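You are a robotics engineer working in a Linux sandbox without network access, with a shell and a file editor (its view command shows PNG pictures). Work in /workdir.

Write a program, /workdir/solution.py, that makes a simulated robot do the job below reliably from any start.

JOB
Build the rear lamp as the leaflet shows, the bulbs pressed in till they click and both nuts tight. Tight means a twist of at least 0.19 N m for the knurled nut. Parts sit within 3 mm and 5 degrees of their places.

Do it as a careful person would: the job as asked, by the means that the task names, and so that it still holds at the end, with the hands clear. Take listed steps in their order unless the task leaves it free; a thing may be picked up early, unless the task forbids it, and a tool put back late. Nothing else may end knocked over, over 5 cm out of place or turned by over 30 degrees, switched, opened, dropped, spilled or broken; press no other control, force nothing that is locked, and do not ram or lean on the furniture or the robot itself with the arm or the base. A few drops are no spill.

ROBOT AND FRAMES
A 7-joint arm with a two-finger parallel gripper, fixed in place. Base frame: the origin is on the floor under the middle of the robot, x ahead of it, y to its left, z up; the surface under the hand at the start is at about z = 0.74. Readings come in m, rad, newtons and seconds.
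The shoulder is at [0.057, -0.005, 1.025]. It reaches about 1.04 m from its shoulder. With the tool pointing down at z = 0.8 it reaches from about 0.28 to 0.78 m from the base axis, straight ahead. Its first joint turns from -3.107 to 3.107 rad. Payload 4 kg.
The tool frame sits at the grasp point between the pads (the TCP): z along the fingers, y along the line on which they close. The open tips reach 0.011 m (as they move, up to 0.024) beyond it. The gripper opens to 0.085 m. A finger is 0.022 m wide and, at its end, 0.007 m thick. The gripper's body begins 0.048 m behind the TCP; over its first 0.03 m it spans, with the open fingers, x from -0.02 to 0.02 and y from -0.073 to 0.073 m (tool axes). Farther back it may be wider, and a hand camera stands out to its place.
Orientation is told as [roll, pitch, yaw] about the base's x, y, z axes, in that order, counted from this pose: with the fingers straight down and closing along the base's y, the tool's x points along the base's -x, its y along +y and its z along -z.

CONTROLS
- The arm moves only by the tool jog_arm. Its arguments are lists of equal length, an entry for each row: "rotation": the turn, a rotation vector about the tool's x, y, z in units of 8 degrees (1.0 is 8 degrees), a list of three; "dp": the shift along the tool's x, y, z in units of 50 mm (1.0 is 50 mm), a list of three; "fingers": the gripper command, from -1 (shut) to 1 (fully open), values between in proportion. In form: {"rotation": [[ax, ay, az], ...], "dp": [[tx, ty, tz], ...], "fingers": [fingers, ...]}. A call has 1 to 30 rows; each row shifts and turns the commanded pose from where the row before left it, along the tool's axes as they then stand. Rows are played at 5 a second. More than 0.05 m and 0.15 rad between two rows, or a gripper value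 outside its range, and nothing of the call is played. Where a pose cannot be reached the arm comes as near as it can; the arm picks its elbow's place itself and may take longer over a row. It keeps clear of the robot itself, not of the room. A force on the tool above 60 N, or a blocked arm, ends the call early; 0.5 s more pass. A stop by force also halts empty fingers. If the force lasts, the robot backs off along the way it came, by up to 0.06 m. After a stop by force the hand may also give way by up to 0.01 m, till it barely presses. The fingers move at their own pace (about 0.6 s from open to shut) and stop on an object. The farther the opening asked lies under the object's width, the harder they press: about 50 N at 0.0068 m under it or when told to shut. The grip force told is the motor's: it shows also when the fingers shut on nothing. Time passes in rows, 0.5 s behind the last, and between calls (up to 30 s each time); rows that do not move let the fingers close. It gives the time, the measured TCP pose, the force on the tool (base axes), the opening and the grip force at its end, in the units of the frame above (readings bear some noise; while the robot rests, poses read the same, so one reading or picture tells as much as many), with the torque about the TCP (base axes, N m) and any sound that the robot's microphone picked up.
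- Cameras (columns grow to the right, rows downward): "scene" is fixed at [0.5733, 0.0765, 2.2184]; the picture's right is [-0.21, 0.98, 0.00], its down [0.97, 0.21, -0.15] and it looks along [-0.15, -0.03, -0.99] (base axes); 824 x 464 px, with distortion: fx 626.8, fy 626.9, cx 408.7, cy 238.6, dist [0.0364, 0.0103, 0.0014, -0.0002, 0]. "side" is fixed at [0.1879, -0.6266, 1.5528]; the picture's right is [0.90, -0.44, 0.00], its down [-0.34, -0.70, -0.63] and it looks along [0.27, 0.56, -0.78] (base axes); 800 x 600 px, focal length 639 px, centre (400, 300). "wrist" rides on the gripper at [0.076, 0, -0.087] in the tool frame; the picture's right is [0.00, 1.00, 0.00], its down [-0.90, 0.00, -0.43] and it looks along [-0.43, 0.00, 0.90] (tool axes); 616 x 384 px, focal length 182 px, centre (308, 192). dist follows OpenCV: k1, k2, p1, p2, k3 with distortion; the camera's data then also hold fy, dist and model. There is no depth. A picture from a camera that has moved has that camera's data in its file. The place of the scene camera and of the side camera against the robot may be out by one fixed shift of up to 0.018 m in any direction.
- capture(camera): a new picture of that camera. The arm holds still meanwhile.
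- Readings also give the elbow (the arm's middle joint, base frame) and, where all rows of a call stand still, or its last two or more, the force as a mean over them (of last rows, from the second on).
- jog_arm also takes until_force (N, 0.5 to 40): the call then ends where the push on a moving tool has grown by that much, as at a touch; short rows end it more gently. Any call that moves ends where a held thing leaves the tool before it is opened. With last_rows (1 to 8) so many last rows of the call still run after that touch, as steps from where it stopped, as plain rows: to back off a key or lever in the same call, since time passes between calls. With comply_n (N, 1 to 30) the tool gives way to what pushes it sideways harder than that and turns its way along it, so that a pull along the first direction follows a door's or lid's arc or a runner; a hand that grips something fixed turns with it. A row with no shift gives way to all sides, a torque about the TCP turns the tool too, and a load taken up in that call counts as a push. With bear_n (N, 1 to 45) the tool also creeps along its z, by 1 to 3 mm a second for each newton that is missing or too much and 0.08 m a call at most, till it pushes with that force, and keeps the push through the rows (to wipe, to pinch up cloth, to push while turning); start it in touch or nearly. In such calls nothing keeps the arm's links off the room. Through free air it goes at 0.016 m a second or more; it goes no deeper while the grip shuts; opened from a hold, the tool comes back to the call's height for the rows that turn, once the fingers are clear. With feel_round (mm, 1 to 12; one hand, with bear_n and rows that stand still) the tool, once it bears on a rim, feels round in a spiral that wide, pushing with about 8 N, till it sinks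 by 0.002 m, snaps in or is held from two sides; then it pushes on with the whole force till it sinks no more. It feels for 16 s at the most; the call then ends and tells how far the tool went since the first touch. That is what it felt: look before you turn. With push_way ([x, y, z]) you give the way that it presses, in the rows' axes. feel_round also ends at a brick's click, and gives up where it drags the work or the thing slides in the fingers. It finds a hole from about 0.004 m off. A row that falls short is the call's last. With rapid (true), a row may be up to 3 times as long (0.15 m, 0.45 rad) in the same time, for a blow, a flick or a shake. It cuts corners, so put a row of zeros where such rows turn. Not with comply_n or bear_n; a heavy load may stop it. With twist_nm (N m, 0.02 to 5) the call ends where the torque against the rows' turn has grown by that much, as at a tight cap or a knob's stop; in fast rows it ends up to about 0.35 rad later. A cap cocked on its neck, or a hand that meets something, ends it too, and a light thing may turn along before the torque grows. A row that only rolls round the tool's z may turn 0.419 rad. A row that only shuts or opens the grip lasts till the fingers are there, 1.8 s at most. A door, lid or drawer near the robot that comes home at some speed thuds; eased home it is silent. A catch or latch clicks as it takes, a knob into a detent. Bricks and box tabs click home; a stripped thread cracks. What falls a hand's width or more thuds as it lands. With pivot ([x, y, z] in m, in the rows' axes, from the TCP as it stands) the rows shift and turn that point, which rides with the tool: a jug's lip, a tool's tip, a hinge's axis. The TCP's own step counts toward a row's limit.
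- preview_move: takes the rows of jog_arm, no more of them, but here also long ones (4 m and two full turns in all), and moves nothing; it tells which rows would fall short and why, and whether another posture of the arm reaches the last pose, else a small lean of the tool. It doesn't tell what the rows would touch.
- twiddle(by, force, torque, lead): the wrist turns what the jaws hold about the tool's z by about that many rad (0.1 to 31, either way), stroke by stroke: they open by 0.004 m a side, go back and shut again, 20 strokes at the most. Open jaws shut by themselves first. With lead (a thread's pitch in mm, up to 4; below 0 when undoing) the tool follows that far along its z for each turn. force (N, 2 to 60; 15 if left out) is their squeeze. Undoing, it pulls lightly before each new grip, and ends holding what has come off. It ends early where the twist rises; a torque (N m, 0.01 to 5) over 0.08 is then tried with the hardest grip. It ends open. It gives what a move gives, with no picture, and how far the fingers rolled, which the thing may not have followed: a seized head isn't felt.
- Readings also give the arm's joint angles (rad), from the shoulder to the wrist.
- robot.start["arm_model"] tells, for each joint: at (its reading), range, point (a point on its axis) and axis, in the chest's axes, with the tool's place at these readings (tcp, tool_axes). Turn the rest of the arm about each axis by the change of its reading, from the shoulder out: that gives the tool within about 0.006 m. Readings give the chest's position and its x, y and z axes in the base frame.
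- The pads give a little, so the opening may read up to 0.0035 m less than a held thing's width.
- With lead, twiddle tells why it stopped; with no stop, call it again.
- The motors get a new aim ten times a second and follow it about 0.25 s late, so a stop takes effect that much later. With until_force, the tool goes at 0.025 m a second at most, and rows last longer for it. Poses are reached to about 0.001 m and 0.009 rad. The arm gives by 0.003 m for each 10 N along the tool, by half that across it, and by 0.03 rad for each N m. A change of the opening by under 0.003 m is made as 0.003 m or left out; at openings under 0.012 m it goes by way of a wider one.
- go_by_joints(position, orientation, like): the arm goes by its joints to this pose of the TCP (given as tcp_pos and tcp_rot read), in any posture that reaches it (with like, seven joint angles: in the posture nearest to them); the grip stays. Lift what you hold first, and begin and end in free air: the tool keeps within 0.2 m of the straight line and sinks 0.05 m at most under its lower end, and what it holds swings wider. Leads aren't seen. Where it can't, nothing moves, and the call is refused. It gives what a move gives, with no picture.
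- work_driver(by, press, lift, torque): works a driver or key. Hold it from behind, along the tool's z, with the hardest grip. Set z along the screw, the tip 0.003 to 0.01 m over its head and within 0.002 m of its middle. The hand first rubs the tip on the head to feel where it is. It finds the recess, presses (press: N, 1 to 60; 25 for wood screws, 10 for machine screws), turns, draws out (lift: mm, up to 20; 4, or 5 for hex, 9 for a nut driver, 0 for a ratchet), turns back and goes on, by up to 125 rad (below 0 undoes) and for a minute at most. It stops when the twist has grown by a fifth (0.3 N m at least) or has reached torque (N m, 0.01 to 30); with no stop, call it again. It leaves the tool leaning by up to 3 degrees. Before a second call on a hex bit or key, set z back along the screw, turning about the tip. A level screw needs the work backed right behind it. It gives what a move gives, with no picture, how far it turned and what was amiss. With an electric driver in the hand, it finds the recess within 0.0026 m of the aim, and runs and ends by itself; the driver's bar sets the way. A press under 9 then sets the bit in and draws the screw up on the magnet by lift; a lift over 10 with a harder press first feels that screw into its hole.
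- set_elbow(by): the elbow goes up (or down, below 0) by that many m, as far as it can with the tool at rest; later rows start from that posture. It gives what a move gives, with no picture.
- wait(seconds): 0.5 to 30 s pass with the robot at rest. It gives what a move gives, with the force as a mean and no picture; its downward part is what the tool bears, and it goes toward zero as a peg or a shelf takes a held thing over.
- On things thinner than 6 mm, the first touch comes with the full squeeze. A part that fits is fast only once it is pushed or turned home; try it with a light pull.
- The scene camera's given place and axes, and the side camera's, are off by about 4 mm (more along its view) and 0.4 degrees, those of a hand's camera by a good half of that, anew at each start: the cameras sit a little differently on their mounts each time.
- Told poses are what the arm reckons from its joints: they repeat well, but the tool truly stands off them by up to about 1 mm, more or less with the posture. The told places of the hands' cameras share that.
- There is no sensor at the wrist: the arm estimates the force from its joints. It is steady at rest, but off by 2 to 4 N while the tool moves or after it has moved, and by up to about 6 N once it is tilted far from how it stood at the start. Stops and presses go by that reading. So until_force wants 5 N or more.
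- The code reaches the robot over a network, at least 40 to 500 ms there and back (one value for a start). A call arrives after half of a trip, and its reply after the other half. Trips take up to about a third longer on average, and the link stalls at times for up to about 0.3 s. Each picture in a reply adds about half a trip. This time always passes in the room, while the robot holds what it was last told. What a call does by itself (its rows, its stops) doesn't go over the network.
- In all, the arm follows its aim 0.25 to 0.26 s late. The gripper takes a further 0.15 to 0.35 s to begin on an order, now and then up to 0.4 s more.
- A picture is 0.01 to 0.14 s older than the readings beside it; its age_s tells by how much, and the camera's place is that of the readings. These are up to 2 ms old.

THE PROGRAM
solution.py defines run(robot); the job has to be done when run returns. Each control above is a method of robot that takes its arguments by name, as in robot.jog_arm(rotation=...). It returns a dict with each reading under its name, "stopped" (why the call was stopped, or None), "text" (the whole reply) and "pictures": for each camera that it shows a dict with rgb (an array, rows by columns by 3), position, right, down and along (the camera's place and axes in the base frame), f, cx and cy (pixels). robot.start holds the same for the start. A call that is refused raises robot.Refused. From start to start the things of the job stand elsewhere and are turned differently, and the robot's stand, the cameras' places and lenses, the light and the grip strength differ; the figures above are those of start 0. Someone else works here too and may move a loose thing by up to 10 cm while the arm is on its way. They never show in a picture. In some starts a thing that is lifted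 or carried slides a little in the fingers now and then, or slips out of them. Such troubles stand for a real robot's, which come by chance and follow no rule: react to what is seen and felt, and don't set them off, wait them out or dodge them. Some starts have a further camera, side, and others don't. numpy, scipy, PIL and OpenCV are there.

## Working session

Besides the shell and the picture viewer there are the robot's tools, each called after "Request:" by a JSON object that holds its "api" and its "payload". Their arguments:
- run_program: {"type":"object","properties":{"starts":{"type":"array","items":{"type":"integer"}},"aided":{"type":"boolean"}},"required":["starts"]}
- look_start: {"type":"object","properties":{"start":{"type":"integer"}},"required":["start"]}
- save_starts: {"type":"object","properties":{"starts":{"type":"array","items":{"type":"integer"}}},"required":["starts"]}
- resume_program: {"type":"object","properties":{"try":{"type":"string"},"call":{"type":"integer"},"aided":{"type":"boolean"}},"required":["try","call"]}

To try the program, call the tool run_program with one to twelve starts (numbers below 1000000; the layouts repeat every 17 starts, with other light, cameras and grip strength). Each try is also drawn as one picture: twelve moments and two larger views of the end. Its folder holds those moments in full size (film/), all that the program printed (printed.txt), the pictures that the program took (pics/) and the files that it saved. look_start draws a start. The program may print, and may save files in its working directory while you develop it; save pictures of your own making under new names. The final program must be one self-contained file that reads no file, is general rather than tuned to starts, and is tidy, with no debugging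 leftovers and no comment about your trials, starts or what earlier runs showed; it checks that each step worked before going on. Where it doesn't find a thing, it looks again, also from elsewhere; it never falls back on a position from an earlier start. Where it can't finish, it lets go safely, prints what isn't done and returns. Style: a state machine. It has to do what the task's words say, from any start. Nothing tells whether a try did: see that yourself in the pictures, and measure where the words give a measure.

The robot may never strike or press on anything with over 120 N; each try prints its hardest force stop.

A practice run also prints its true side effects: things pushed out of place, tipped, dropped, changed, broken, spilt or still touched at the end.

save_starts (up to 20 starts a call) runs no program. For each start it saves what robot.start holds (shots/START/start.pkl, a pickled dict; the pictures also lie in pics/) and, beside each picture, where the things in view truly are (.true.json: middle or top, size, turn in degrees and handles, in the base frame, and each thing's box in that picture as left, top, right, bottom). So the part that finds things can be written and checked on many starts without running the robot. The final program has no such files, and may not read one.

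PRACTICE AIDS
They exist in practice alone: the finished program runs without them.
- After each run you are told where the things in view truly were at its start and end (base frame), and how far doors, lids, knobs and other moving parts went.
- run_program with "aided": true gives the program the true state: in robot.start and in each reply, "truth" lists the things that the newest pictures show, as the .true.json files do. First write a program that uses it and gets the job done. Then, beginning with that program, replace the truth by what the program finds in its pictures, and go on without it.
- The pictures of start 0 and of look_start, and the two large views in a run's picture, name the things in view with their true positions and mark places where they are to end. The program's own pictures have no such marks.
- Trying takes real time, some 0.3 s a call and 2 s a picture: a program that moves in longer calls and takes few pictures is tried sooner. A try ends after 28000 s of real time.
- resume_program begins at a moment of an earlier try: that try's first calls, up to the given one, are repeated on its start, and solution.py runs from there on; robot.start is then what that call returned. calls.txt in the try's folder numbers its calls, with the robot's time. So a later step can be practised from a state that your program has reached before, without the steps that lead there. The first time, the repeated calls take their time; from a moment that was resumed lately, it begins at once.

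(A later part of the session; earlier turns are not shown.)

View /workdir/v/scene0.png

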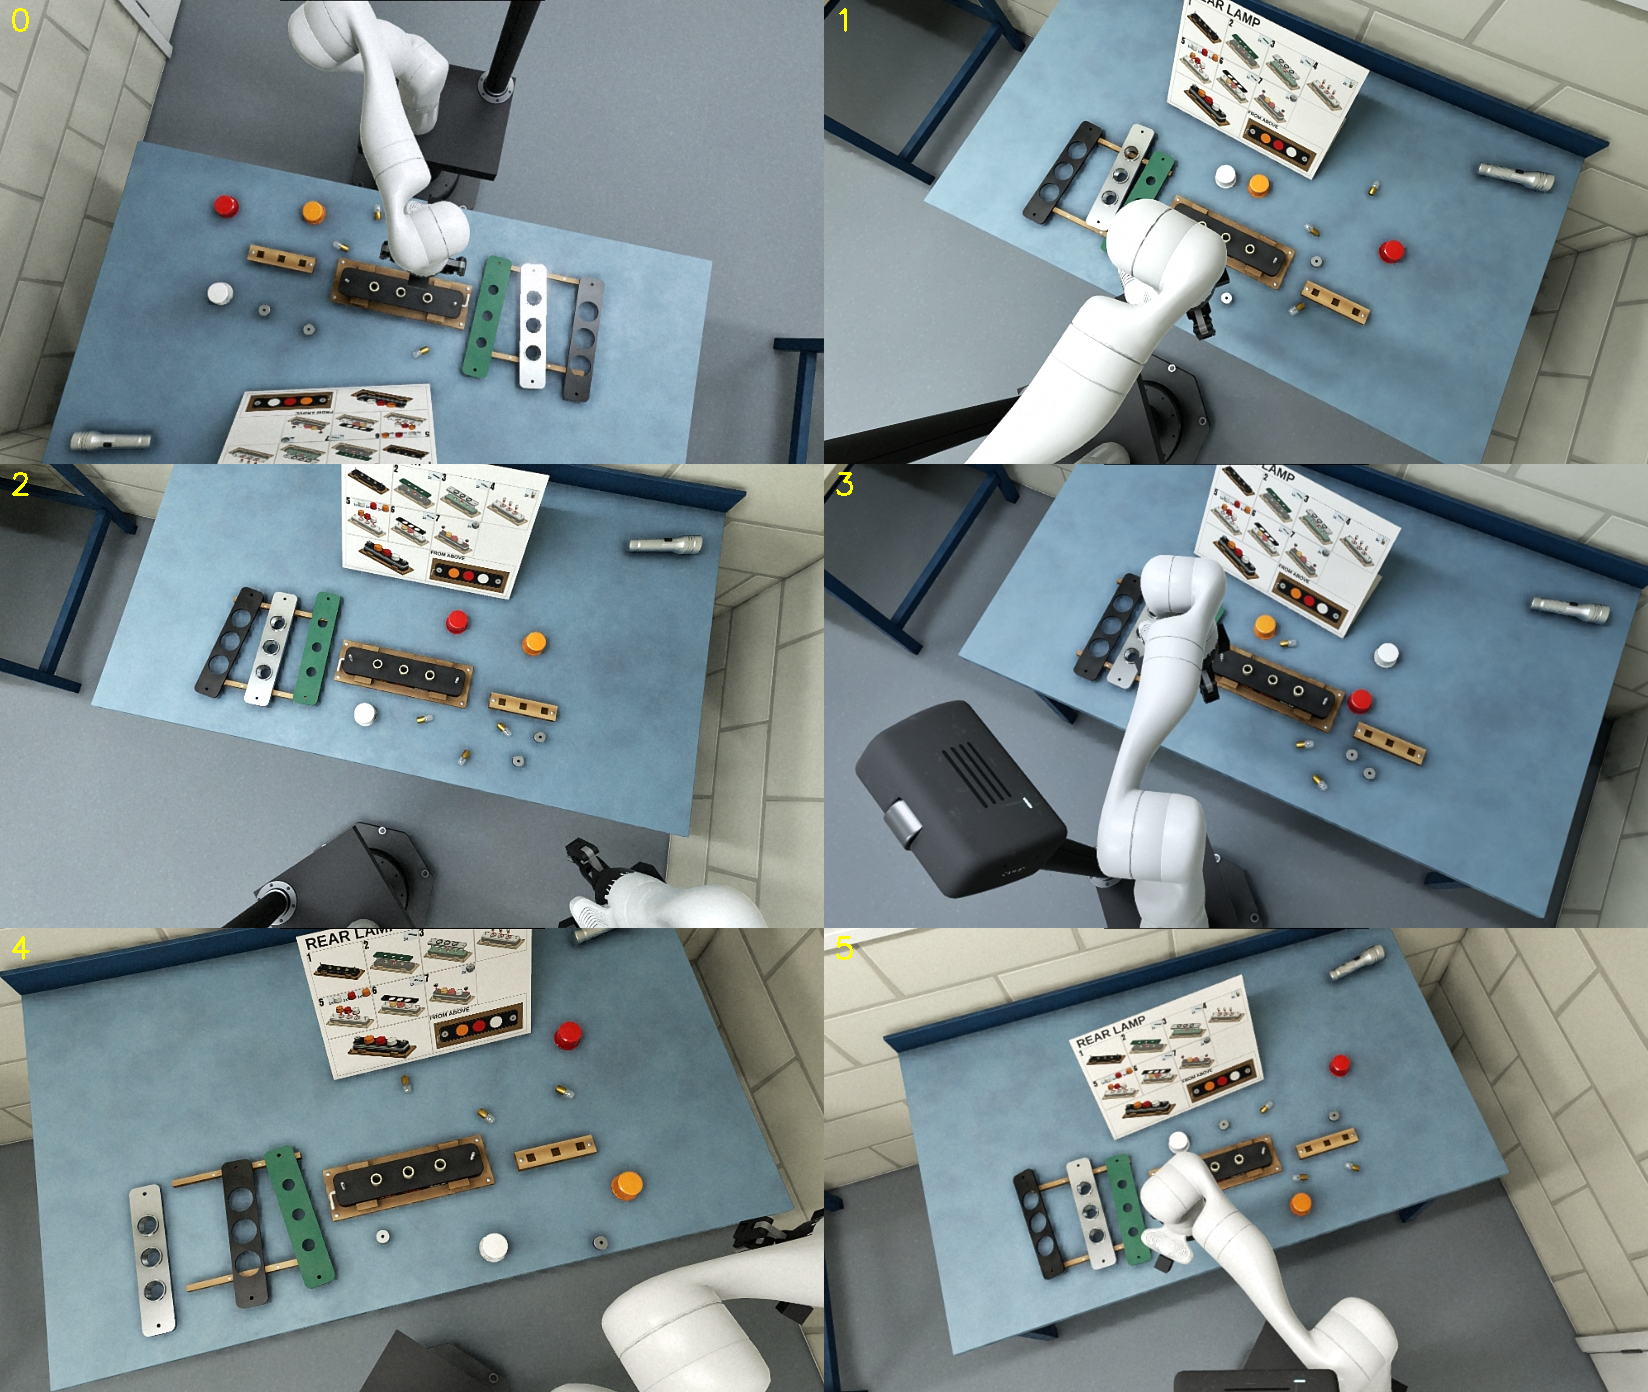

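View /workdir/v/scene1.png

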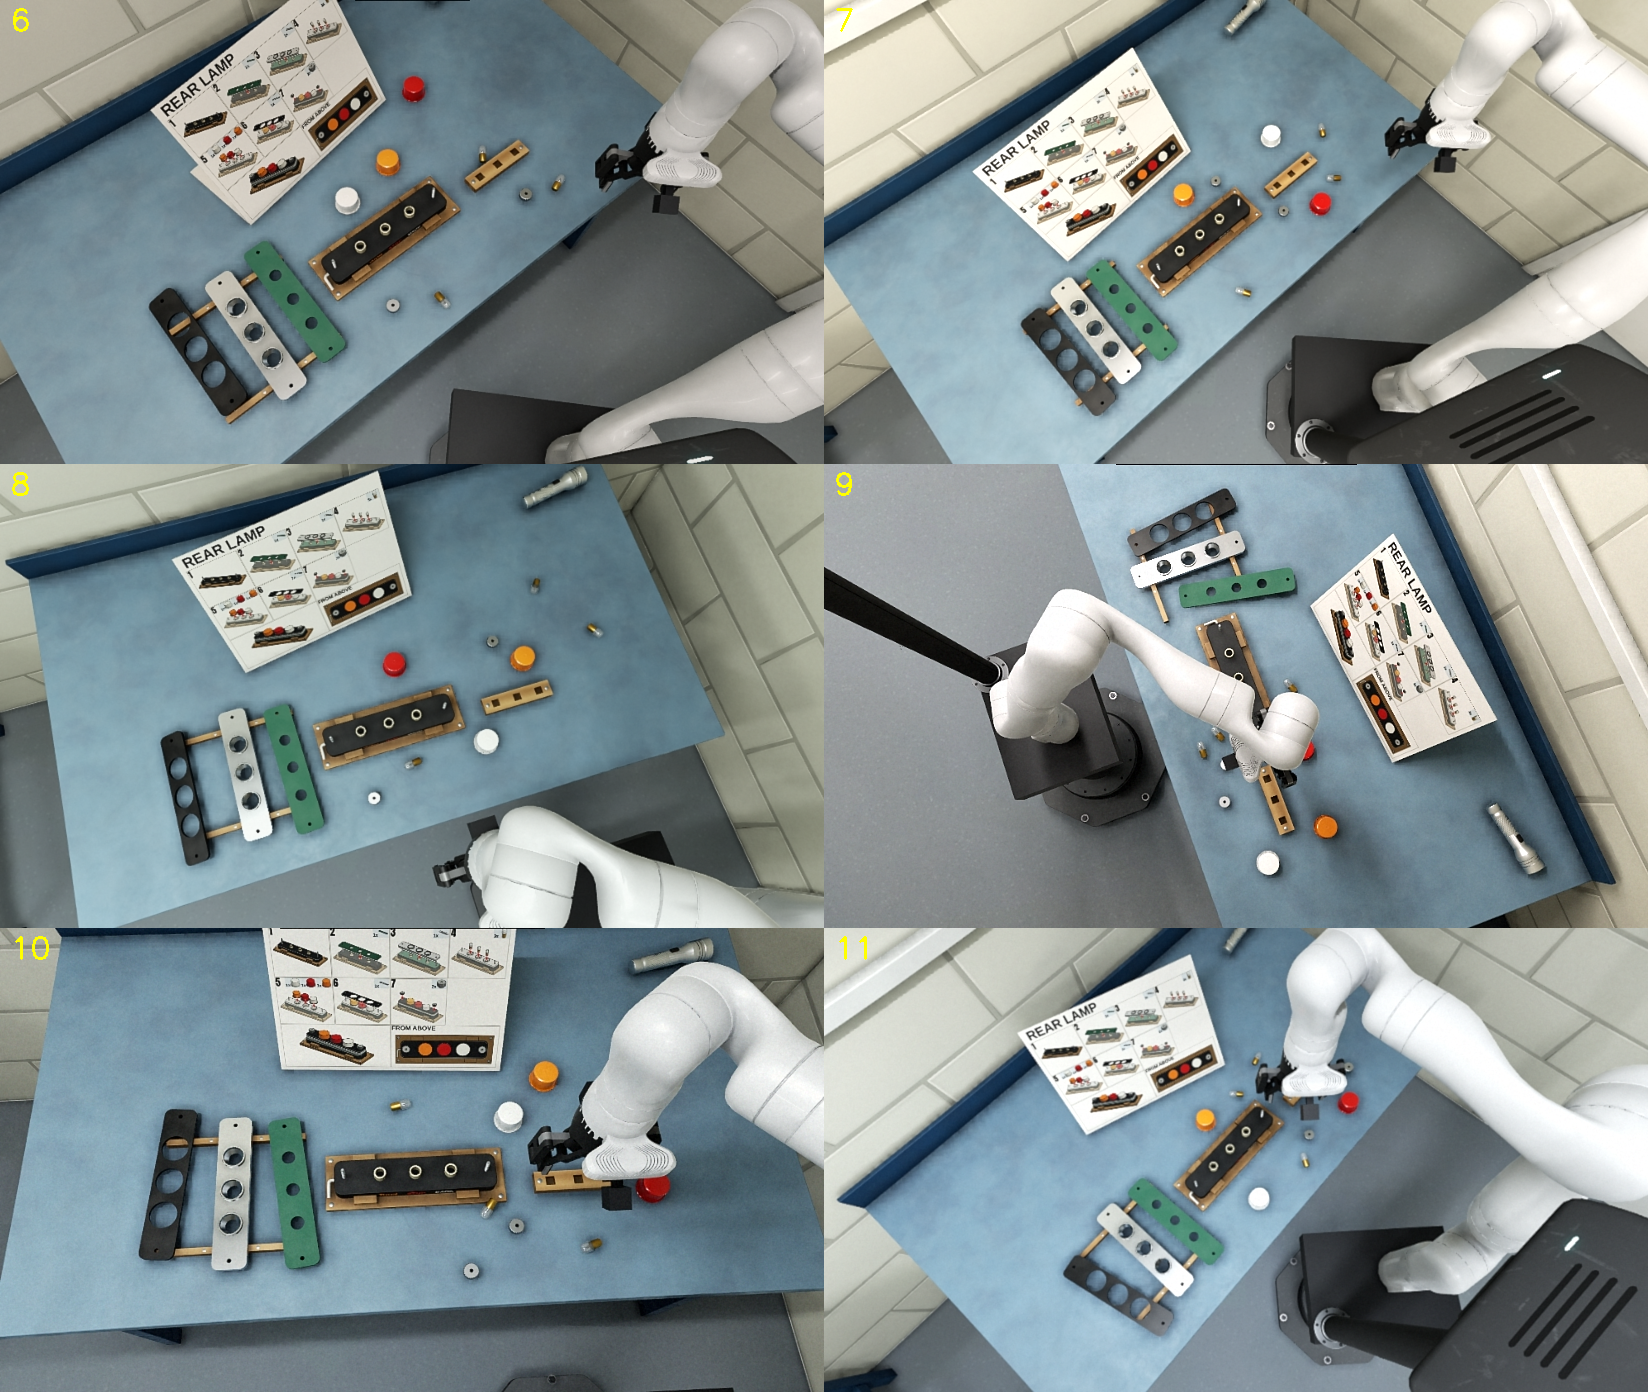

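View /workdir/v/scene2.png

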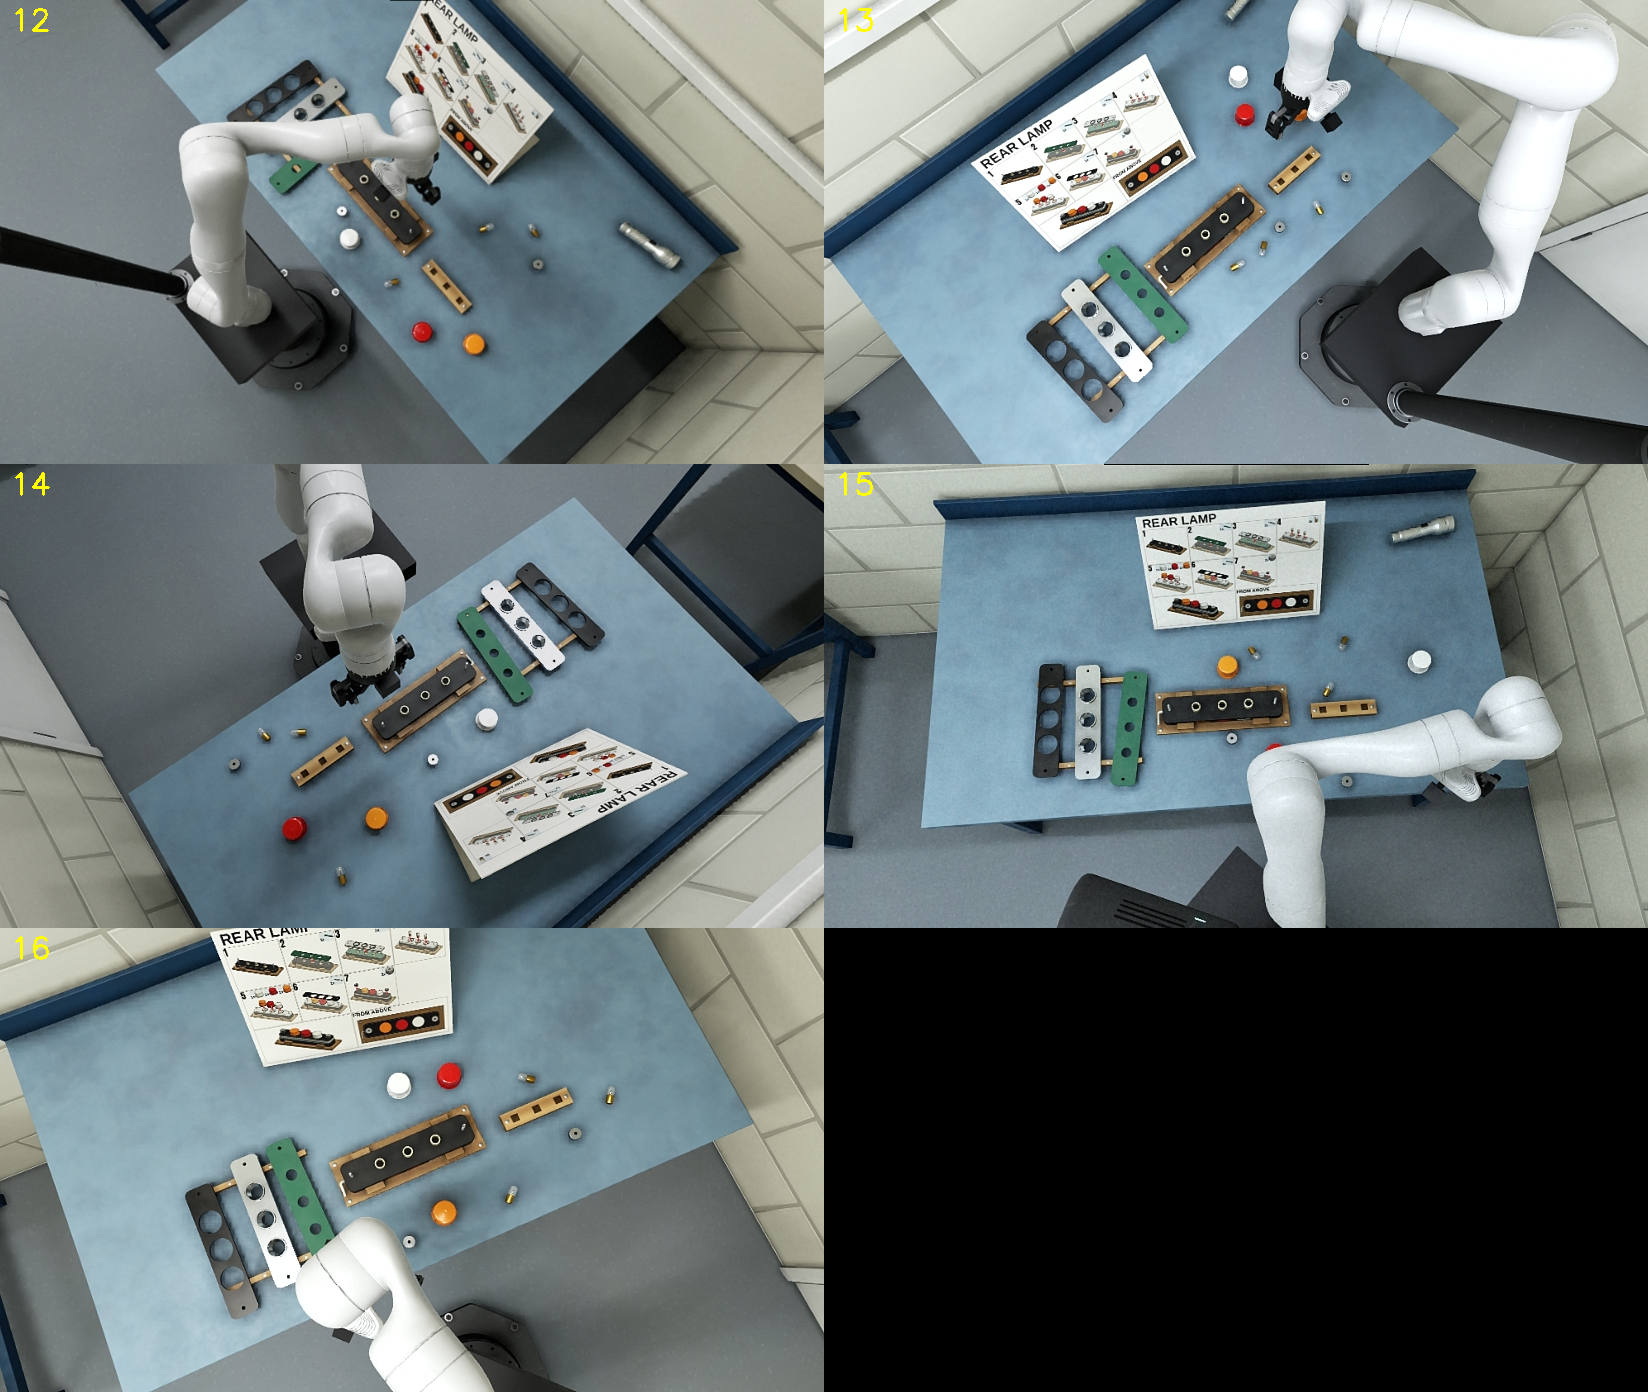

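```bash
cd /workdir; python3 -c "
import json,glob,numpy as np
for i in range(17):
    seen={}
    for c in ['scene','side','wrist']:
        for t in json.load(open(f'shots/{i}/pics/000_{c}.true.json'))['things']:
            seen[(t['name'],tuple(t['centre']))]=t
    print('==',i)
    for k,t in sorted(seen.items()): print('  ',t['name'],t['centre'],'r=%.2f'%np.hypot(*t['centre'][:2]),t['yaw'],t['tilt'], {a:b for a,b in t.items() if a not in ('name','centre','yaw','tilt','size','box','foot_top_z')} or '')
"
python3 -c "
import pickle, cv2, numpy as np
S=[pickle.load(open(f'shots/{i}/start.pkl','rb')) for i in range(17)]
for k in range(3):
    ims=[]
    for i in range(6*k,6*k+6):
        im=np.zeros((600,800,3),np.uint8)
        if i<17:
            im=S[i]['pictures']['side']['rgb'][:,:,::-1].copy()
            cv2.putText(im,str(i),(10,30),0,1,(0,255,255),2)
        ims.append(im)
    cv2.imwrite(f'v/side{k}.png',np.vstack([np.hstack(ims[j:j+2]) for j in (0,2,4)]))
"
```

```text
== 0
   amber lens [0.347, -0.193, 0.756] r=0.40 124.0 0 
   knurled nut [0.594, -0.25, 0.748] r=0.64 -117.0 0 
   knurled nut [0.616, -0.14, 0.748] r=0.63 -62.0 0 
   lamp bezel [0.503, 0.481, 0.757] r=0.70 1.0 0 
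   lamp bulb [0.313, -0.045, 0.749] r=0.32 82.0 85 
   lamp bulb [0.412, -0.112, 0.749] r=0.43 144.0 85 
   lamp bulb [0.613, 0.122, 0.749] r=0.63 -168.0 85 
   lamp gasket [0.5, 0.255, 0.756] r=0.56 -2.0 0 
   lamp reflector [0.499, 0.361, 0.762] r=0.62 9.0 0 
   red lens [0.375, -0.397, 0.756] r=0.55 115.0 0 
   white lens [0.578, -0.36, 0.756] r=0.68 -82.0 0 
== 1
   amber lens [0.573, 0.486, 0.756] r=0.75 129.0 0 
   knurled nut [0.41, 0.252, 0.748] r=0.48 -34.0 0 
   knurled nut [0.637, 0.265, 0.748] r=0.69 -32.0 0 
   lamp bezel [0.134, 0.673, 0.757] r=0.69 43.0 0 
   lamp bulb [0.554, 0.177, 0.749] r=0.58 78.0 85 
   lamp bulb [0.655, 0.343, 0.749] r=0.74 10.0 85 
   lamp bulb [0.839, 0.391, 0.749] r=0.93 -71.0 85 
   lamp gasket [0.283, 0.537, 0.756] r=0.61 45.0 0 
   lamp reflector [0.262, 0.614, 0.762] r=0.67 -131.0 0 
   red lens [0.814, 0.231, 0.756] r=0.85 56.0 0 
   white lens [0.504, 0.535, 0.756] r=0.74 -2.0 0 
== 2
   amber lens [0.755, 0.345, 0.756] r=0.83 -59.0 0 
   knurled nut [0.561, 0.136, 0.748] r=0.58 143.0 0 
   knurled nut [0.635, 0.154, 0.748] r=0.65 165.0 0 
   lamp bezel [0.144, 0.74, 0.757] r=0.75 36.0 0 
   lamp bulb [0.435, 0.333, 0.749] r=0.55 -132.0 85 
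   lamp bulb [0.46, 0.209, 0.749] r=0.51 90.0 85 
   lamp bulb [0.577, 0.212, 0.749] r=0.61 168.0 85 
   lamp gasket [0.311, 0.617, 0.756] r=0.69 47.0 0 
   lamp reflector [0.219, 0.672, 0.762] r=0.71 45.0 0 
   red lens [0.629, 0.49, 0.756] r=0.80 -91.0 0 
   white lens [0.322, 0.418, 0.756] r=0.53 150.0 0 
== 3
   amber lens [0.454, 0.555, 0.756] r=0.72 -44.0 0 
   knurled nut [0.52, 0.203, 0.748] r=0.56 -32.0 0 
   knurled nut [0.539, 0.152, 0.748] r=0.56 81.0 0 
   lamp bezel [0.117, 0.685, 0.757] r=0.69 46.0 0 
   lamp bulb [0.431, 0.171, 0.749] r=0.46 175.0 85 
   lamp bulb [0.434, 0.262, 0.749] r=0.51 -131.0 85 
   lamp bulb [0.491, 0.499, 0.749] r=0.70 -130.0 85 
   lamp gasket [0.256, 0.565, 0.756] r=0.62 38.0 0 
   lamp reflector [0.184, 0.636, 0.762] r=0.66 45.0 0 
   red lens [0.587, 0.309, 0.756] r=0.66 -80.0 0 
   white lens [0.69, 0.39, 0.756] r=0.79 139.0 0 
== 4
   amber lens [0.621, -0.02, 0.756] r=0.62 -141.0 0 
   knurled nut [0.291, 0.326, 0.748] r=0.44 143.0 0 
   knurled nut [0.494, -0.027, 0.748] r=0.49 -165.0 0 
   lamp bezel [0.164, 0.552, 0.757] r=0.58 42.0 0 
   lamp bulb [0.579, 0.452, 0.749] r=0.73 111.0 85 
   lamp bulb [0.605, 0.279, 0.749] r=0.67 147.0 85 
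   lamp bulb [0.733, 0.17, 0.749] r=0.75 155.0 85 
   lamp gasket [0.243, 0.484, 0.756] r=0.54 52.0 0 
   lamp reflector [0.035, 0.672, 0.748] r=0.67 44.0 0 
   red lens [0.845, 0.223, 0.756] r=0.87 174.0 0 
   white lens [0.384, 0.138, 0.756] r=0.41 -79.0 0 
== 5
   amber lens [0.435, 0.261, 0.756] r=0.51 -30.0 0 
   knurled nut [0.535, 0.525, 0.748] r=0.75 -27.0 0 
   knurled nut [0.685, 0.284, 0.748] r=0.74 -33.0 0 
   lamp bezel [0.105, 0.808, 0.756] r=0.81 50.0 20 
   lamp bulb [0.496, 0.293, 0.749] r=0.58 8.0 85 
   lamp bulb [0.581, 0.188, 0.749] r=0.61 -15.0 85 
   lamp bulb [0.631, 0.449, 0.749] r=0.77 -133.0 85 
   lamp gasket [0.234, 0.634, 0.756] r=0.68 42.0 0 
   lamp reflector [0.184, 0.707, 0.762] r=0.73 45.0 0 
   red lens [0.823, 0.328, 0.756] r=0.89 -78.0 0 
   white lens [0.441, 0.604, 0.756] r=0.75 -10.0 0 
== 6
   amber lens [0.622, 0.399, 0.756] r=0.74 106.0 0 
   knurled nut [0.304, 0.348, 0.748] r=0.46 -96.0 0 
   knurled nut [0.579, 0.099, 0.748] r=0.59 87.0 0 
   lamp bezel [0.178, 0.704, 0.755] r=0.73 47.0 12 
   lamp bulb [0.327, 0.252, 0.749] r=0.41 113.0 85 
   lamp bulb [0.617, 0.03, 0.749] r=0.62 -139.0 85 
   lamp bulb [0.67, 0.196, 0.749] r=0.70 -107.0 85 
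   lamp gasket [0.294, 0.543, 0.756] r=0.62 46.0 0 
   lamp reflector [0.219, 0.601, 0.762] r=0.64 45.0 0 
   red lens [0.821, 0.365, 0.756] r=0.90 4.0 0 
   white lens [0.52, 0.472, 0.756] r=0.70 8.0 0 
== 7
   amber lens [0.497, 0.505, 0.756] r=0.71 78.0 0 
   knurled nut [0.468, 0.251, 0.748] r=0.53 81.0 0 
   knurled nut [0.541, 0.427, 0.748] r=0.69 103.0 0 
   lamp bezel [0.077, 0.723, 0.757] r=0.73 47.0 0 
   lamp bulb [0.256, 0.342, 0.749] r=0.43 -37.0 85 
   lamp bulb [0.571, 0.124, 0.749] r=0.58 -19.0 85 
   lamp bulb [0.713, 0.153, 0.749] r=0.73 -100.0 85 
   lamp gasket [0.199, 0.599, 0.756] r=0.63 46.0 0 
   lamp reflector [0.148, 0.672, 0.762] r=0.69 45.0 0 
   red lens [0.493, 0.158, 0.756] r=0.52 -4.0 0 
   white lens [0.683, 0.289, 0.756] r=0.74 79.0 0 
== 8
   amber lens [0.602, 0.016, 0.756] r=0.60 -5.0 0 
   knurled nut [0.399, 0.424, 0.748] r=0.58 30.0 0 
   knurled nut [0.66, 0.069, 0.748] r=0.66 -87.0 0 
   lamp bezel [0.52, 0.801, 0.755] r=0.95 1.0 21 
   lamp bulb [0.446, 0.325, 0.749] r=0.55 -15.0 85 
   lamp bulb [0.617, -0.167, 0.749] r=0.64 94.0 85 
   lamp bulb [0.762, -0.073, 0.749] r=0.77 29.0 85 
   lamp gasket [0.512, 0.571, 0.756] r=0.77 2.0 0 
   lamp reflector [0.53, 0.67, 0.762] r=0.85 0.0 0 
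   red lens [0.672, 0.299, 0.756] r=0.74 -134.0 0 
   white lens [0.446, 0.157, 0.756] r=0.47 82.0 0 
== 9
   amber lens [0.556, -0.438, 0.756] r=0.71 45.0 0 
   knurled nut [0.36, -0.305, 0.748] r=0.47 138.0 0 
   knurled nut [0.393, -0.226, 0.748] r=0.45 -42.0 0 
   lamp bezel [0.498, 0.367, 0.757] r=0.62 8.0 0 
   lamp bulb [0.353, -0.174, 0.749] r=0.39 -24.0 85 
   lamp bulb [0.4, -0.151, 0.749] r=0.43 -3.0 85 
   lamp bulb [0.6, -0.104, 0.749] r=0.61 -2.0 85 
   lamp gasket [0.565, 0.164, 0.755] r=0.59 -13.0 5 
   lamp reflector [0.48, 0.27, 0.762] r=0.55 0.0 0 
   leaflet [0.833, -0.139, 0.873] r=0.84 -85.0 0 
   red lens [0.573, -0.256, 0.756] r=0.63 145.0 0 
   white lens [0.406, -0.466, 0.756] r=0.62 104.0 0 
== 10
   amber lens [0.732, 0.091, 0.756] r=0.74 -68.0 0 
   knurled nut [0.366, 0.266, 0.748] r=0.45 3.0 0 
   knurled nut [0.44, 0.18, 0.748] r=0.48 -160.0 0 
   lamp bezel [0.555, 0.782, 0.757] r=0.96 -5.0 0 
   lamp bulb [0.4, 0.057, 0.749] r=0.40 -5.0 85 
   lamp bulb [0.475, 0.225, 0.752] r=0.53 -166.0 109 
   lamp bulb [0.688, 0.368, 0.749] r=0.78 166.0 85 
   lamp gasket [0.528, 0.566, 0.756] r=0.77 8.0 0 
   lamp reflector [0.53, 0.67, 0.762] r=0.85 0.0 0 
   red lens [0.5, -0.071, 0.756] r=0.51 21.0 0 
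   white lens [0.65, 0.168, 0.756] r=0.67 -82.0 0 
== 11
   amber lens [0.477, 0.442, 0.756] r=0.65 96.0 0 
   knurled nut [0.418, 0.172, 0.748] r=0.45 13.0 0 
   knurled nut [0.609, 0.042, 0.748] r=0.61 122.0 0 
   lamp bezel [0.047, 0.663, 0.757] r=0.66 56.0 0 
   lamp bulb [0.352, 0.191, 0.749] r=0.40 -101.0 85 
   lamp bulb [0.551, 0.356, 0.749] r=0.66 -29.0 85 
   lamp bulb [0.656, 0.291, 0.749] r=0.72 -144.0 85 
   lamp gasket [0.212, 0.527, 0.756] r=0.57 46.0 0 
   lamp reflector [0.148, 0.601, 0.762] r=0.62 45.0 0 
   red lens [0.503, 0.057, 0.756] r=0.51 -76.0 0 
   white lens [0.255, 0.317, 0.756] r=0.41 -56.0 0 
== 12
   amber lens [0.425, -0.446, 0.756] r=0.62 -46.0 0 
   knurled nut [0.393, 0.042, 0.748] r=0.40 -77.0 0 
   knurled nut [0.688, -0.404, 0.748] r=0.80 -162.0 0 
   lamp bezel [0.461, 0.417, 0.757] r=0.62 -3.0 0 
   lamp bulb [0.367, -0.189, 0.749] r=0.41 43.0 85 
   lamp bulb [0.655, -0.245, 0.749] r=0.70 -133.0 85 
   lamp bulb [0.743, -0.329, 0.749] r=0.81 -35.0 85 
   lamp gasket [0.438, 0.214, 0.756] r=0.49 2.0 0 
   lamp reflector [0.48, 0.32, 0.762] r=0.58 0.0 0 
   leaflet [0.832, 0.051, 0.873] r=0.83 -89.0 0 
   red lens [0.345, -0.337, 0.756] r=0.48 150.0 0 
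   white lens [0.361, -0.028, 0.756] r=0.36 -77.0 0 
== 13
   amber lens [0.636, -0.171, 0.756] r=0.66 -81.0 0 
   knurled nut [0.416, -0.123, 0.748] r=0.43 -158.0 0 
   knurled nut [0.435, 0.096, 0.748] r=0.45 -172.0 0 
   lamp bezel [0.509, 0.681, 0.757] r=0.85 4.0 0 
   lamp bulb [0.408, -0.013, 0.749] r=0.41 -129.0 85 
   lamp bulb [0.423, 0.166, 0.749] r=0.45 8.0 85 
   lamp bulb [0.435, 0.239, 0.749] r=0.50 141.0 85 
   lamp gasket [0.539, 0.455, 0.756] r=0.71 1.0 0 
   lamp reflector [0.53, 0.57, 0.762] r=0.78 0.0 0 
   red lens [0.722, -0.053, 0.756] r=0.72 -42.0 0 
   white lens [0.819, -0.119, 0.756] r=0.83 -148.0 0 
== 14
   amber lens [0.655, -0.263, 0.756] r=0.71 37.0 0 
   knurled nut [0.352, -0.462, 0.748] r=0.58 -61.0 0 
   knurled nut [0.623, -0.075, 0.748] r=0.63 -5.0 0 
   lamp bezel [0.492, 0.438, 0.757] r=0.66 4.0 0 
   lamp bulb [0.329, -0.37, 0.749] r=0.50 73.0 85 
   lamp bulb [0.374, -0.3, 0.749] r=0.48 125.0 85 
   lamp bulb [0.707, -0.397, 0.749] r=0.81 51.0 85 
   lamp gasket [0.498, 0.214, 0.756] r=0.54 -5.0 0 
   lamp reflector [0.48, 0.32, 0.762] r=0.58 0.0 0 
   red lens [0.561, -0.427, 0.756] r=0.71 -95.0 0 
   white lens [0.622, 0.092, 0.756] r=0.63 4.0 0 
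== 15
   amber lens [0.471, 0.513, 0.756] r=0.70 -70.0 0 
   knurled nut [0.341, 0.387, 0.748] r=0.52 -169.0 0 
   knurled nut [0.439, 0.119, 0.748] r=0.45 -98.0 0 
   lamp bezel [0.091, 0.746, 0.757] r=0.75 43.0 0 
   lamp bulb [0.542, 0.488, 0.749] r=0.73 142.0 85 
   lamp bulb [0.59, 0.292, 0.749] r=0.66 -101.0 85 
   lamp bulb [0.707, 0.338, 0.749] r=0.78 85.0 85 
   lamp gasket [0.202, 0.588, 0.756] r=0.62 37.0 0 
   lamp reflector [0.148, 0.672, 0.762] r=0.69 45.0 0 
   red lens [0.379, 0.284, 0.756] r=0.47 131.0 0 
   white lens [0.791, 0.167, 0.756] r=0.81 75.0 0 
== 16
   amber lens [0.401, 0.302, 0.756] r=0.50 5.0 0 
   knurled nut [0.319, 0.348, 0.748] r=0.47 119.0 0 
   knurled nut [0.658, 0.105, 0.748] r=0.67 -104.0 0 
   lamp bezel [0.165, 0.697, 0.757] r=0.72 46.0 0 
   lamp bulb [0.488, 0.185, 0.749] r=0.52 -116.0 85 
   lamp bulb [0.738, 0.241, 0.749] r=0.78 -17.0 85 
   lamp bulb [0.767, 0.062, 0.749] r=0.77 -102.0 85 
   lamp gasket [0.315, 0.581, 0.756] r=0.66 47.0 0 
   lamp reflector [0.254, 0.636, 0.762] r=0.68 45.0 0 
   red lens [0.681, 0.398, 0.756] r=0.79 44.0 0 
   white lens [0.621, 0.49, 0.756] r=0.79 131.0 0 
```

View /workdir/v/side0.png

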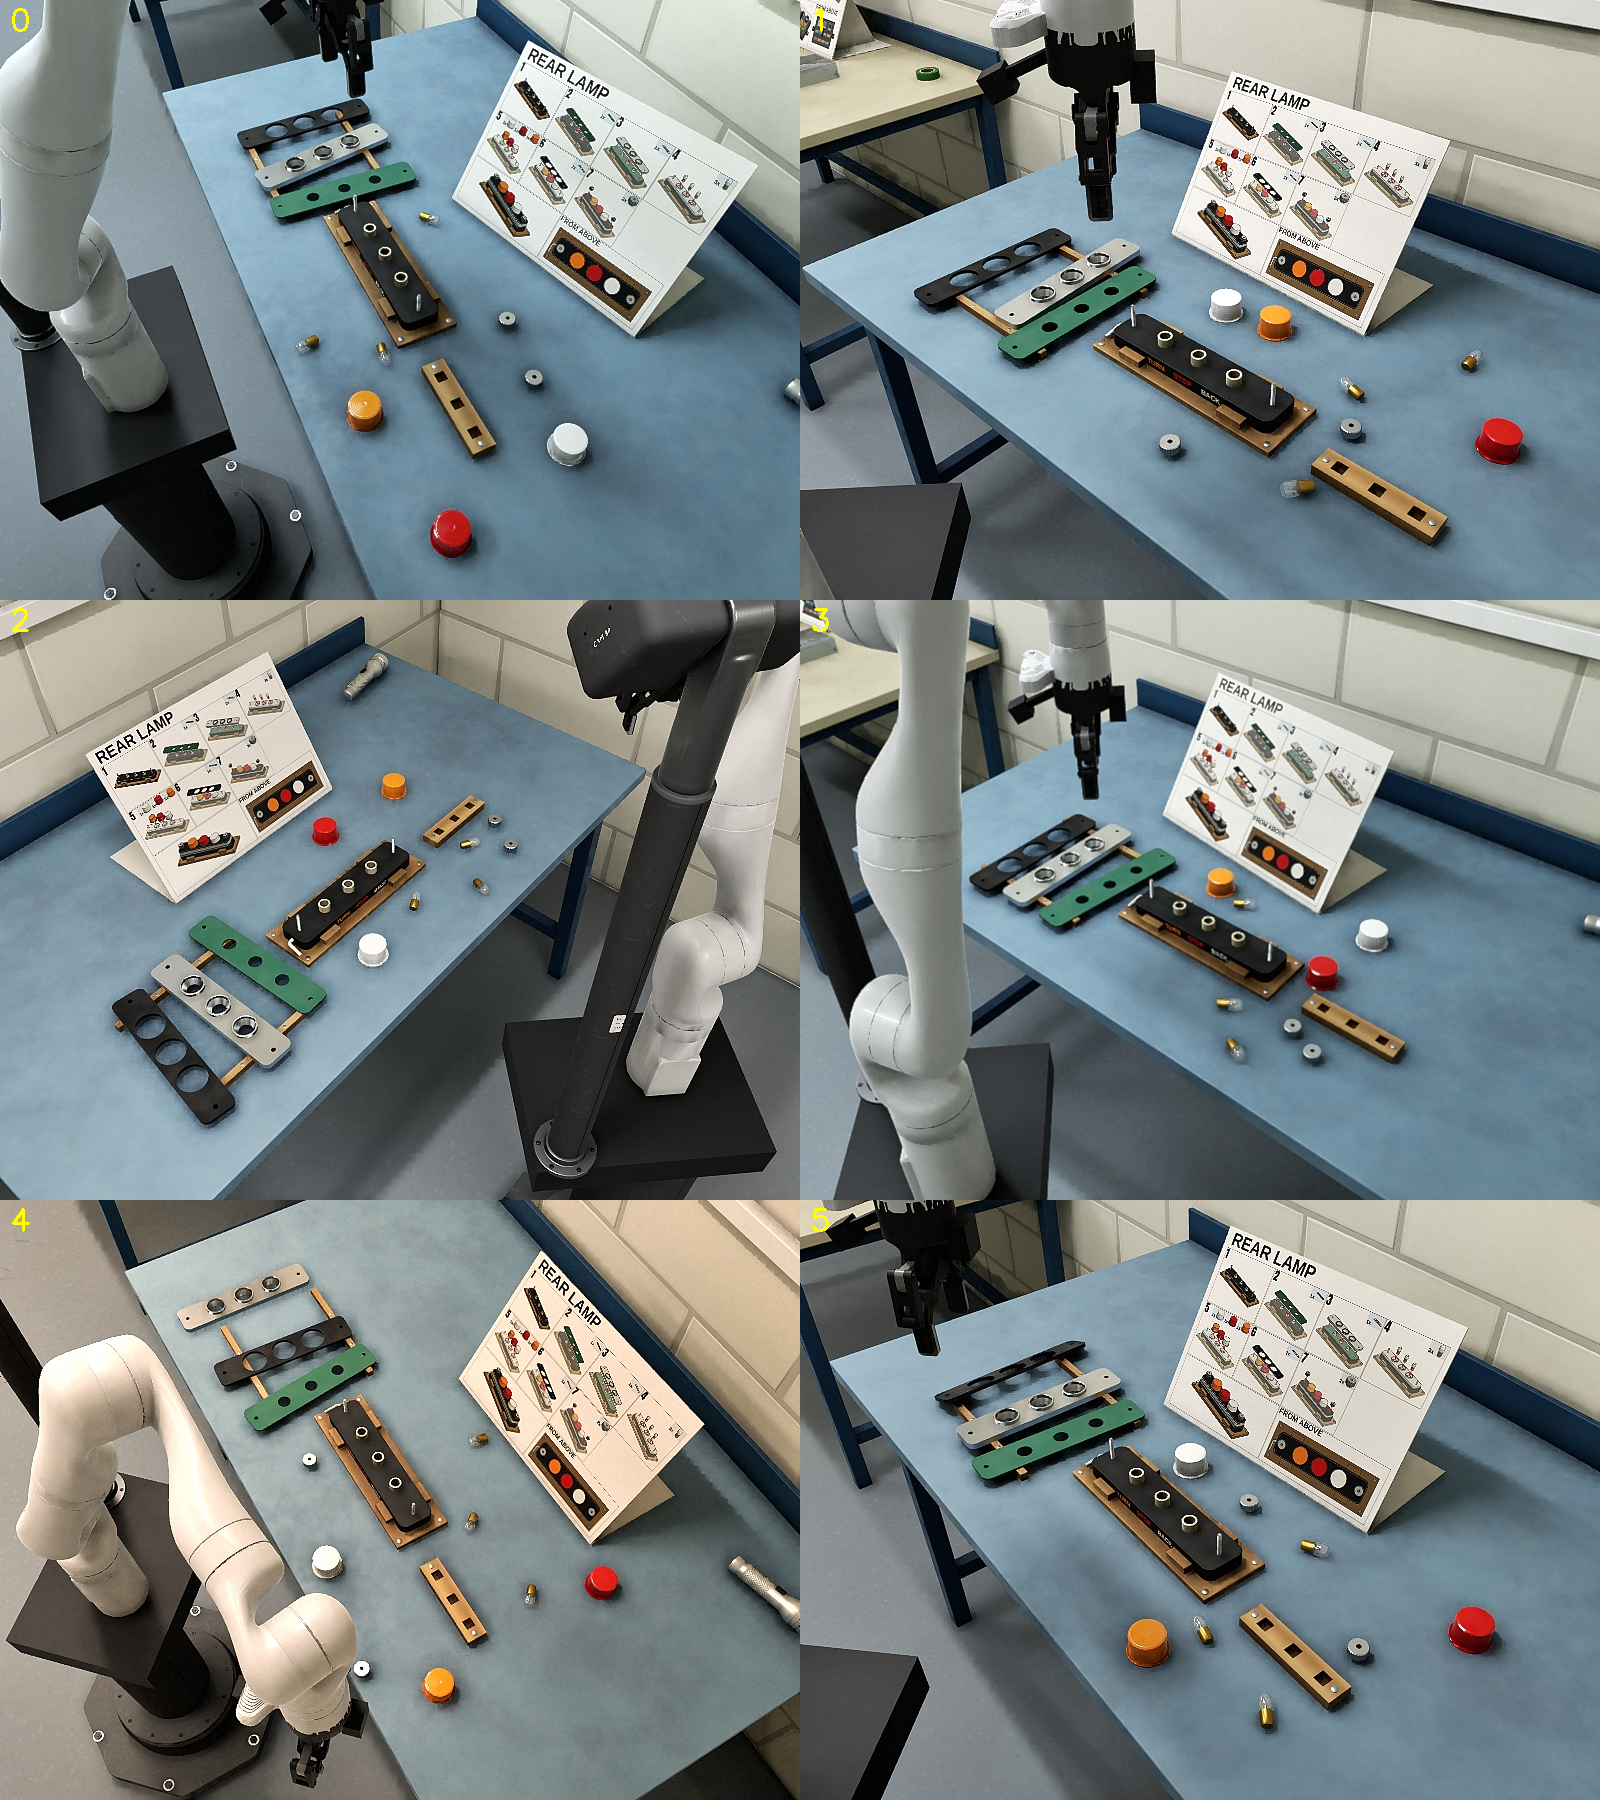

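```bash
cd /workdir; grep -o '{"name": "leaflet[^}]*}' shots/12/pics/*.true.json | head -1
cat > solution.py <<'EOF'
import numpy as np, pickle, time, sys, os
from scipy.spatial.transform import Rotation as Rot
R0=np.diag([-1.,1,-1])
def rot(rpy): return Rot.from_euler('xyz',rpy).as_matrix()@R0
def run(robot):
    print(dir(robot), os.getcwd(), sys.version)
    st={'r':robot.start}
    def move(p,rpy,f=1.0):
        r=st['r']; P=np.array(r['tcp_pos']); R=rot(r['tcp_rot']); R1=rot(rpy)
        rv=Rot.from_matrix(R.T@R1).as_rotvec()
        n=int(max(np.linalg.norm(np.array(p)-P)/0.04,np.linalg.norm(rv)/0.12,1))+1
        rots=[];dps=[]
        for i in range(n):
            Ri=R@Rot.from_rotvec(rv*i/n).as_matrix()
            dps.append((Ri.T@(np.array(p)-P)/n/0.05).tolist()); rots.append((rv/n/np.radians(8)).tolist())
        t=time.time()
        r=robot.jog_arm(rotation=rots,dp=dps,fingers=[f]*n); st['r']=r
        print('move',p,rpy,n,'real',time.time()-t, list(r.get('pictures',{}).keys())); print(r['text'])
        return r
    def cap(c='wrist'):
        t=time.time(); r=robot.capture(camera=c); print('cap',time.time()-t,r['text'],r.keys()); return r
    print(robot.start.get('truth'))
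    move([0.68,0.05,0.93],[0,-0.6,0]); cap()
    move([0.72,0.12,0.95],[0,-0.6,0]); cap()
    move([0.72,-0.02,0.95],[0,-0.6,0]); cap()
    move([0.5,0.05,0.90],[0,0,0]); cap()
    move([0.52,0.05,0.83],[0,0,0]); cap()
    move([0.52,0.16,0.83],[0,0,0]); cap()
    move([0.50,0.36,0.82],[0,0,0]); cap()
    move([0.43,-0.112,0.86],[0,0,0])
    move([0.43,-0.112,0.79],[0,0,0]); cap()
    move([0.43,-0.112,0.86],[0,0,0])
    move([0.61,-0.14,0.79],[0,0,0]); cap()
    move([0.61,-0.14,0.9],[0,0,0]); 
    r=robot.preview_move(rotation=[[0,0,0]],dp=[[-8,0,0]],fingers=[1]); print(r)
    r=robot.wait(seconds=0.5); print(r)
    cap('scene'); cap('side')
EOF
```

```text
shots/12/pics/000_scene.true.json:{"name": "leaflet", "centre": [0.832, 0.051, 0.873], "size": [0.42, 0.193, 0.265], "yaw": -89.0, "tilt": 0, "foot_top_z": [0.74, 1.005], "box": [385, -1, 555, 185]}
```

Request:
{"api": "run_program", "payload": {"starts": [0], "aided": true}}

```text
start 0: the program ran to its end; ended at 29 s after 25 calls; force stops 0; side effects: none; picture: runs/003_start0/film.png
truly, at the start (base frame, m): lamp gasket middle [0.5, 0.255, 0.756], turned -2.0 degrees; lamp reflector middle [0.499, 0.361, 0.762], turned 9.0 degrees; amber lens middle [0.347, -0.193, 0.756], turned 124.0 degrees; red lens middle [0.375, -0.397, 0.756], turned 115.0 degrees; white lens middle [0.578, -0.36, 0.756], turned -82.0 degrees; lamp bezel middle [0.503, 0.481, 0.757], turned 1.0 degrees; lamp bulb middle [0.613, 0.122, 0.749], turned -168.0 degrees; lamp bulb middle [0.313, -0.045, 0.749], turned 82.0 degrees; lamp bulb middle [0.412, -0.112, 0.749], turned 144.0 degrees; knurled nut middle [0.616, -0.14, 0.748], turned -62.0 degrees; knurled nut middle [0.594, -0.25, 0.748], turned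 -117.0 degrees
truly, at the end (base frame, m): lamp gasket middle [0.5, 0.255, 0.756], turned -2.0 degrees; lamp reflector middle [0.499, 0.361, 0.762], turned 9.0 degrees; amber lens middle [0.347, -0.193, 0.756], turned 124.0 degrees; red lens middle [0.375, -0.397, 0.756], turned 115.0 degrees; white lens middle [0.578, -0.36, 0.756], turned -82.0 degrees; lamp bezel middle [0.503, 0.481, 0.757], turned 1.0 degrees; lamp bulb middle [0.613, 0.122, 0.749], turned -168.0 degrees; lamp bulb middle [0.313, -0.045, 0.749], turned 82.0 degrees; lamp bulb middle [0.412, -0.112, 0.749], turned 144.0 degrees; knurled nut middle [0.616, -0.14, 0.748], turned -62.0 degrees; knurled nut middle [0.594, -0.25, 0.748], turned -117.0 degrees; leaflet middle [0.822, -0.022, 0.873], turned -76.0 degrees
1]\nelbow: [0.3132, -0.2172, 1.281]\nchest position: [-0.0001, 0.0001, 1.0247]\nchest axes: [[1.0, 0.0, 0.0], [0.0, 1.0, 0.0], [0.0, 0.0, 1.0]]', 'clock': 27.7, 'tcp_pos': [0.6101, -0.1395, 0.8999], 'tcp_rot': [-0.002, -0.004, 0.0], 'wrist_force': [0.1, 0.9, 0.6], 'mean force': [-0.08, 1.11, 0.67], 'torque': [-0.07, -0.11, -0.01], 'width': 0.0851, 'gripper_force': 0.0, 'joint angles': [-0.684, 0.927, -0.958, 1.243, 0.742, 1.323, 2.901], 'elbow': [0.3132, -0.2172, 1.281], 'chest position': [-0.0001, 0.0001, 1.0247], 'chest axes': [[1.0, 0.0, 0.0], [0.0, 1.0, 0.0], [0.0, 0.0, 1.0]], 'truth': [{'name': 'lamp gasket', 'centre': [0.5, 0.255, 0.756], 'size': [0.28, 0.058, 0.004], 'yaw': -2.0, 'tilt': 0, 'foot_top_z': [0.754, 0.758]}, {'name': 'lamp reflector', 'centre': [0.499, 0.361, 0.762], 'size': [0.28, 0.058, 0.016], 'yaw': 9.0, 'tilt': 0, 'foot_top_z': [0.754, 0.77]}, {'name': 'amber lens', 'centre': [0.347, -0.193, 0.756], 'size': [0.053, 0.053, 0.032], 'yaw': 124.0, 'tilt': 0, 'foot_top_z':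 [0.74, 0.772]}, {'name': 'red lens', 'centre': [0.375, -0.397, 0.756], 'size': [0.053, 0.053, 0.032], 'yaw': 115.0, 'tilt': 0, 'foot_top_z': [0.74, 0.772]}, {'name': 'white lens', 'centre': [0.578, -0.36, 0.756], 'size': [0.053, 0.053, 0.032], 'yaw': -82.0, 'tilt': 0, 'foot_top_z': [0.74, 0.772]}, {'name': 'lamp bezel', 'centre': [0.503, 0.481, 0.757], 'size': [0.28, 0.058, 0.006], 'yaw': 1.0, 'tilt': 0, 'foot_top_z': [0.754, 0.76]}, {'name': 'lamp bulb', 'centre': [0.613, 0.122, 0.749], 'size': [0.018, 0.018, 0.038], 'yaw': -168.0, 'tilt': 85, 'foot_top_z': [0.736, 0.761]}, {'name': 'lamp bulb', 'centre': [0.313, -0.045, 0.749], 'size': [0.018, 0.018, 0.038], 'yaw': 82.0, 'tilt': 85, 'foot_top_z': [0.736, 0.761]}, {'name': 'lamp bulb', 'centre': [0.412, -0.112, 0.749], 'size': [0.018, 0.018, 0.038], 'yaw': 144.0, 'tilt': 85, 'foot_top_z': [0.736, 0.761]}, {'name': 'knurled nut', 'centre': [0.616, -0.14, 0.748], 'size': [0.026, 0.026, 0.017], 'yaw': -62.0, 'tilt': 0, 'foot_top_z': [0.74, 0.757]}, {'name': 'knurled nut', 'centre': [0.594, -0.25, 0.748], 'size': [0.026, 0.026, 0.017], 'yaw': -117.0, 'tilt': 0, 'foot_top_z': [0.74, 0.757]}, {'name': 'leaflet', 'centre': [0.822, -0.022, 0.873], 'size': [0.42, 0.193, 0.265], 'yaw': -76.0, 'tilt': 0, 'foot_top_z': [0.74, 1.005]}], 'pictures': {}}
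cap 0.7806997299194336 taken dict_keys(['stopped', 'text', 'taken', 'truth', 'pictures'])
cap 0.8271477222442627 taken dict_keys(['stopped', 'text', 'taken', 'truth', 'pictures'])
```

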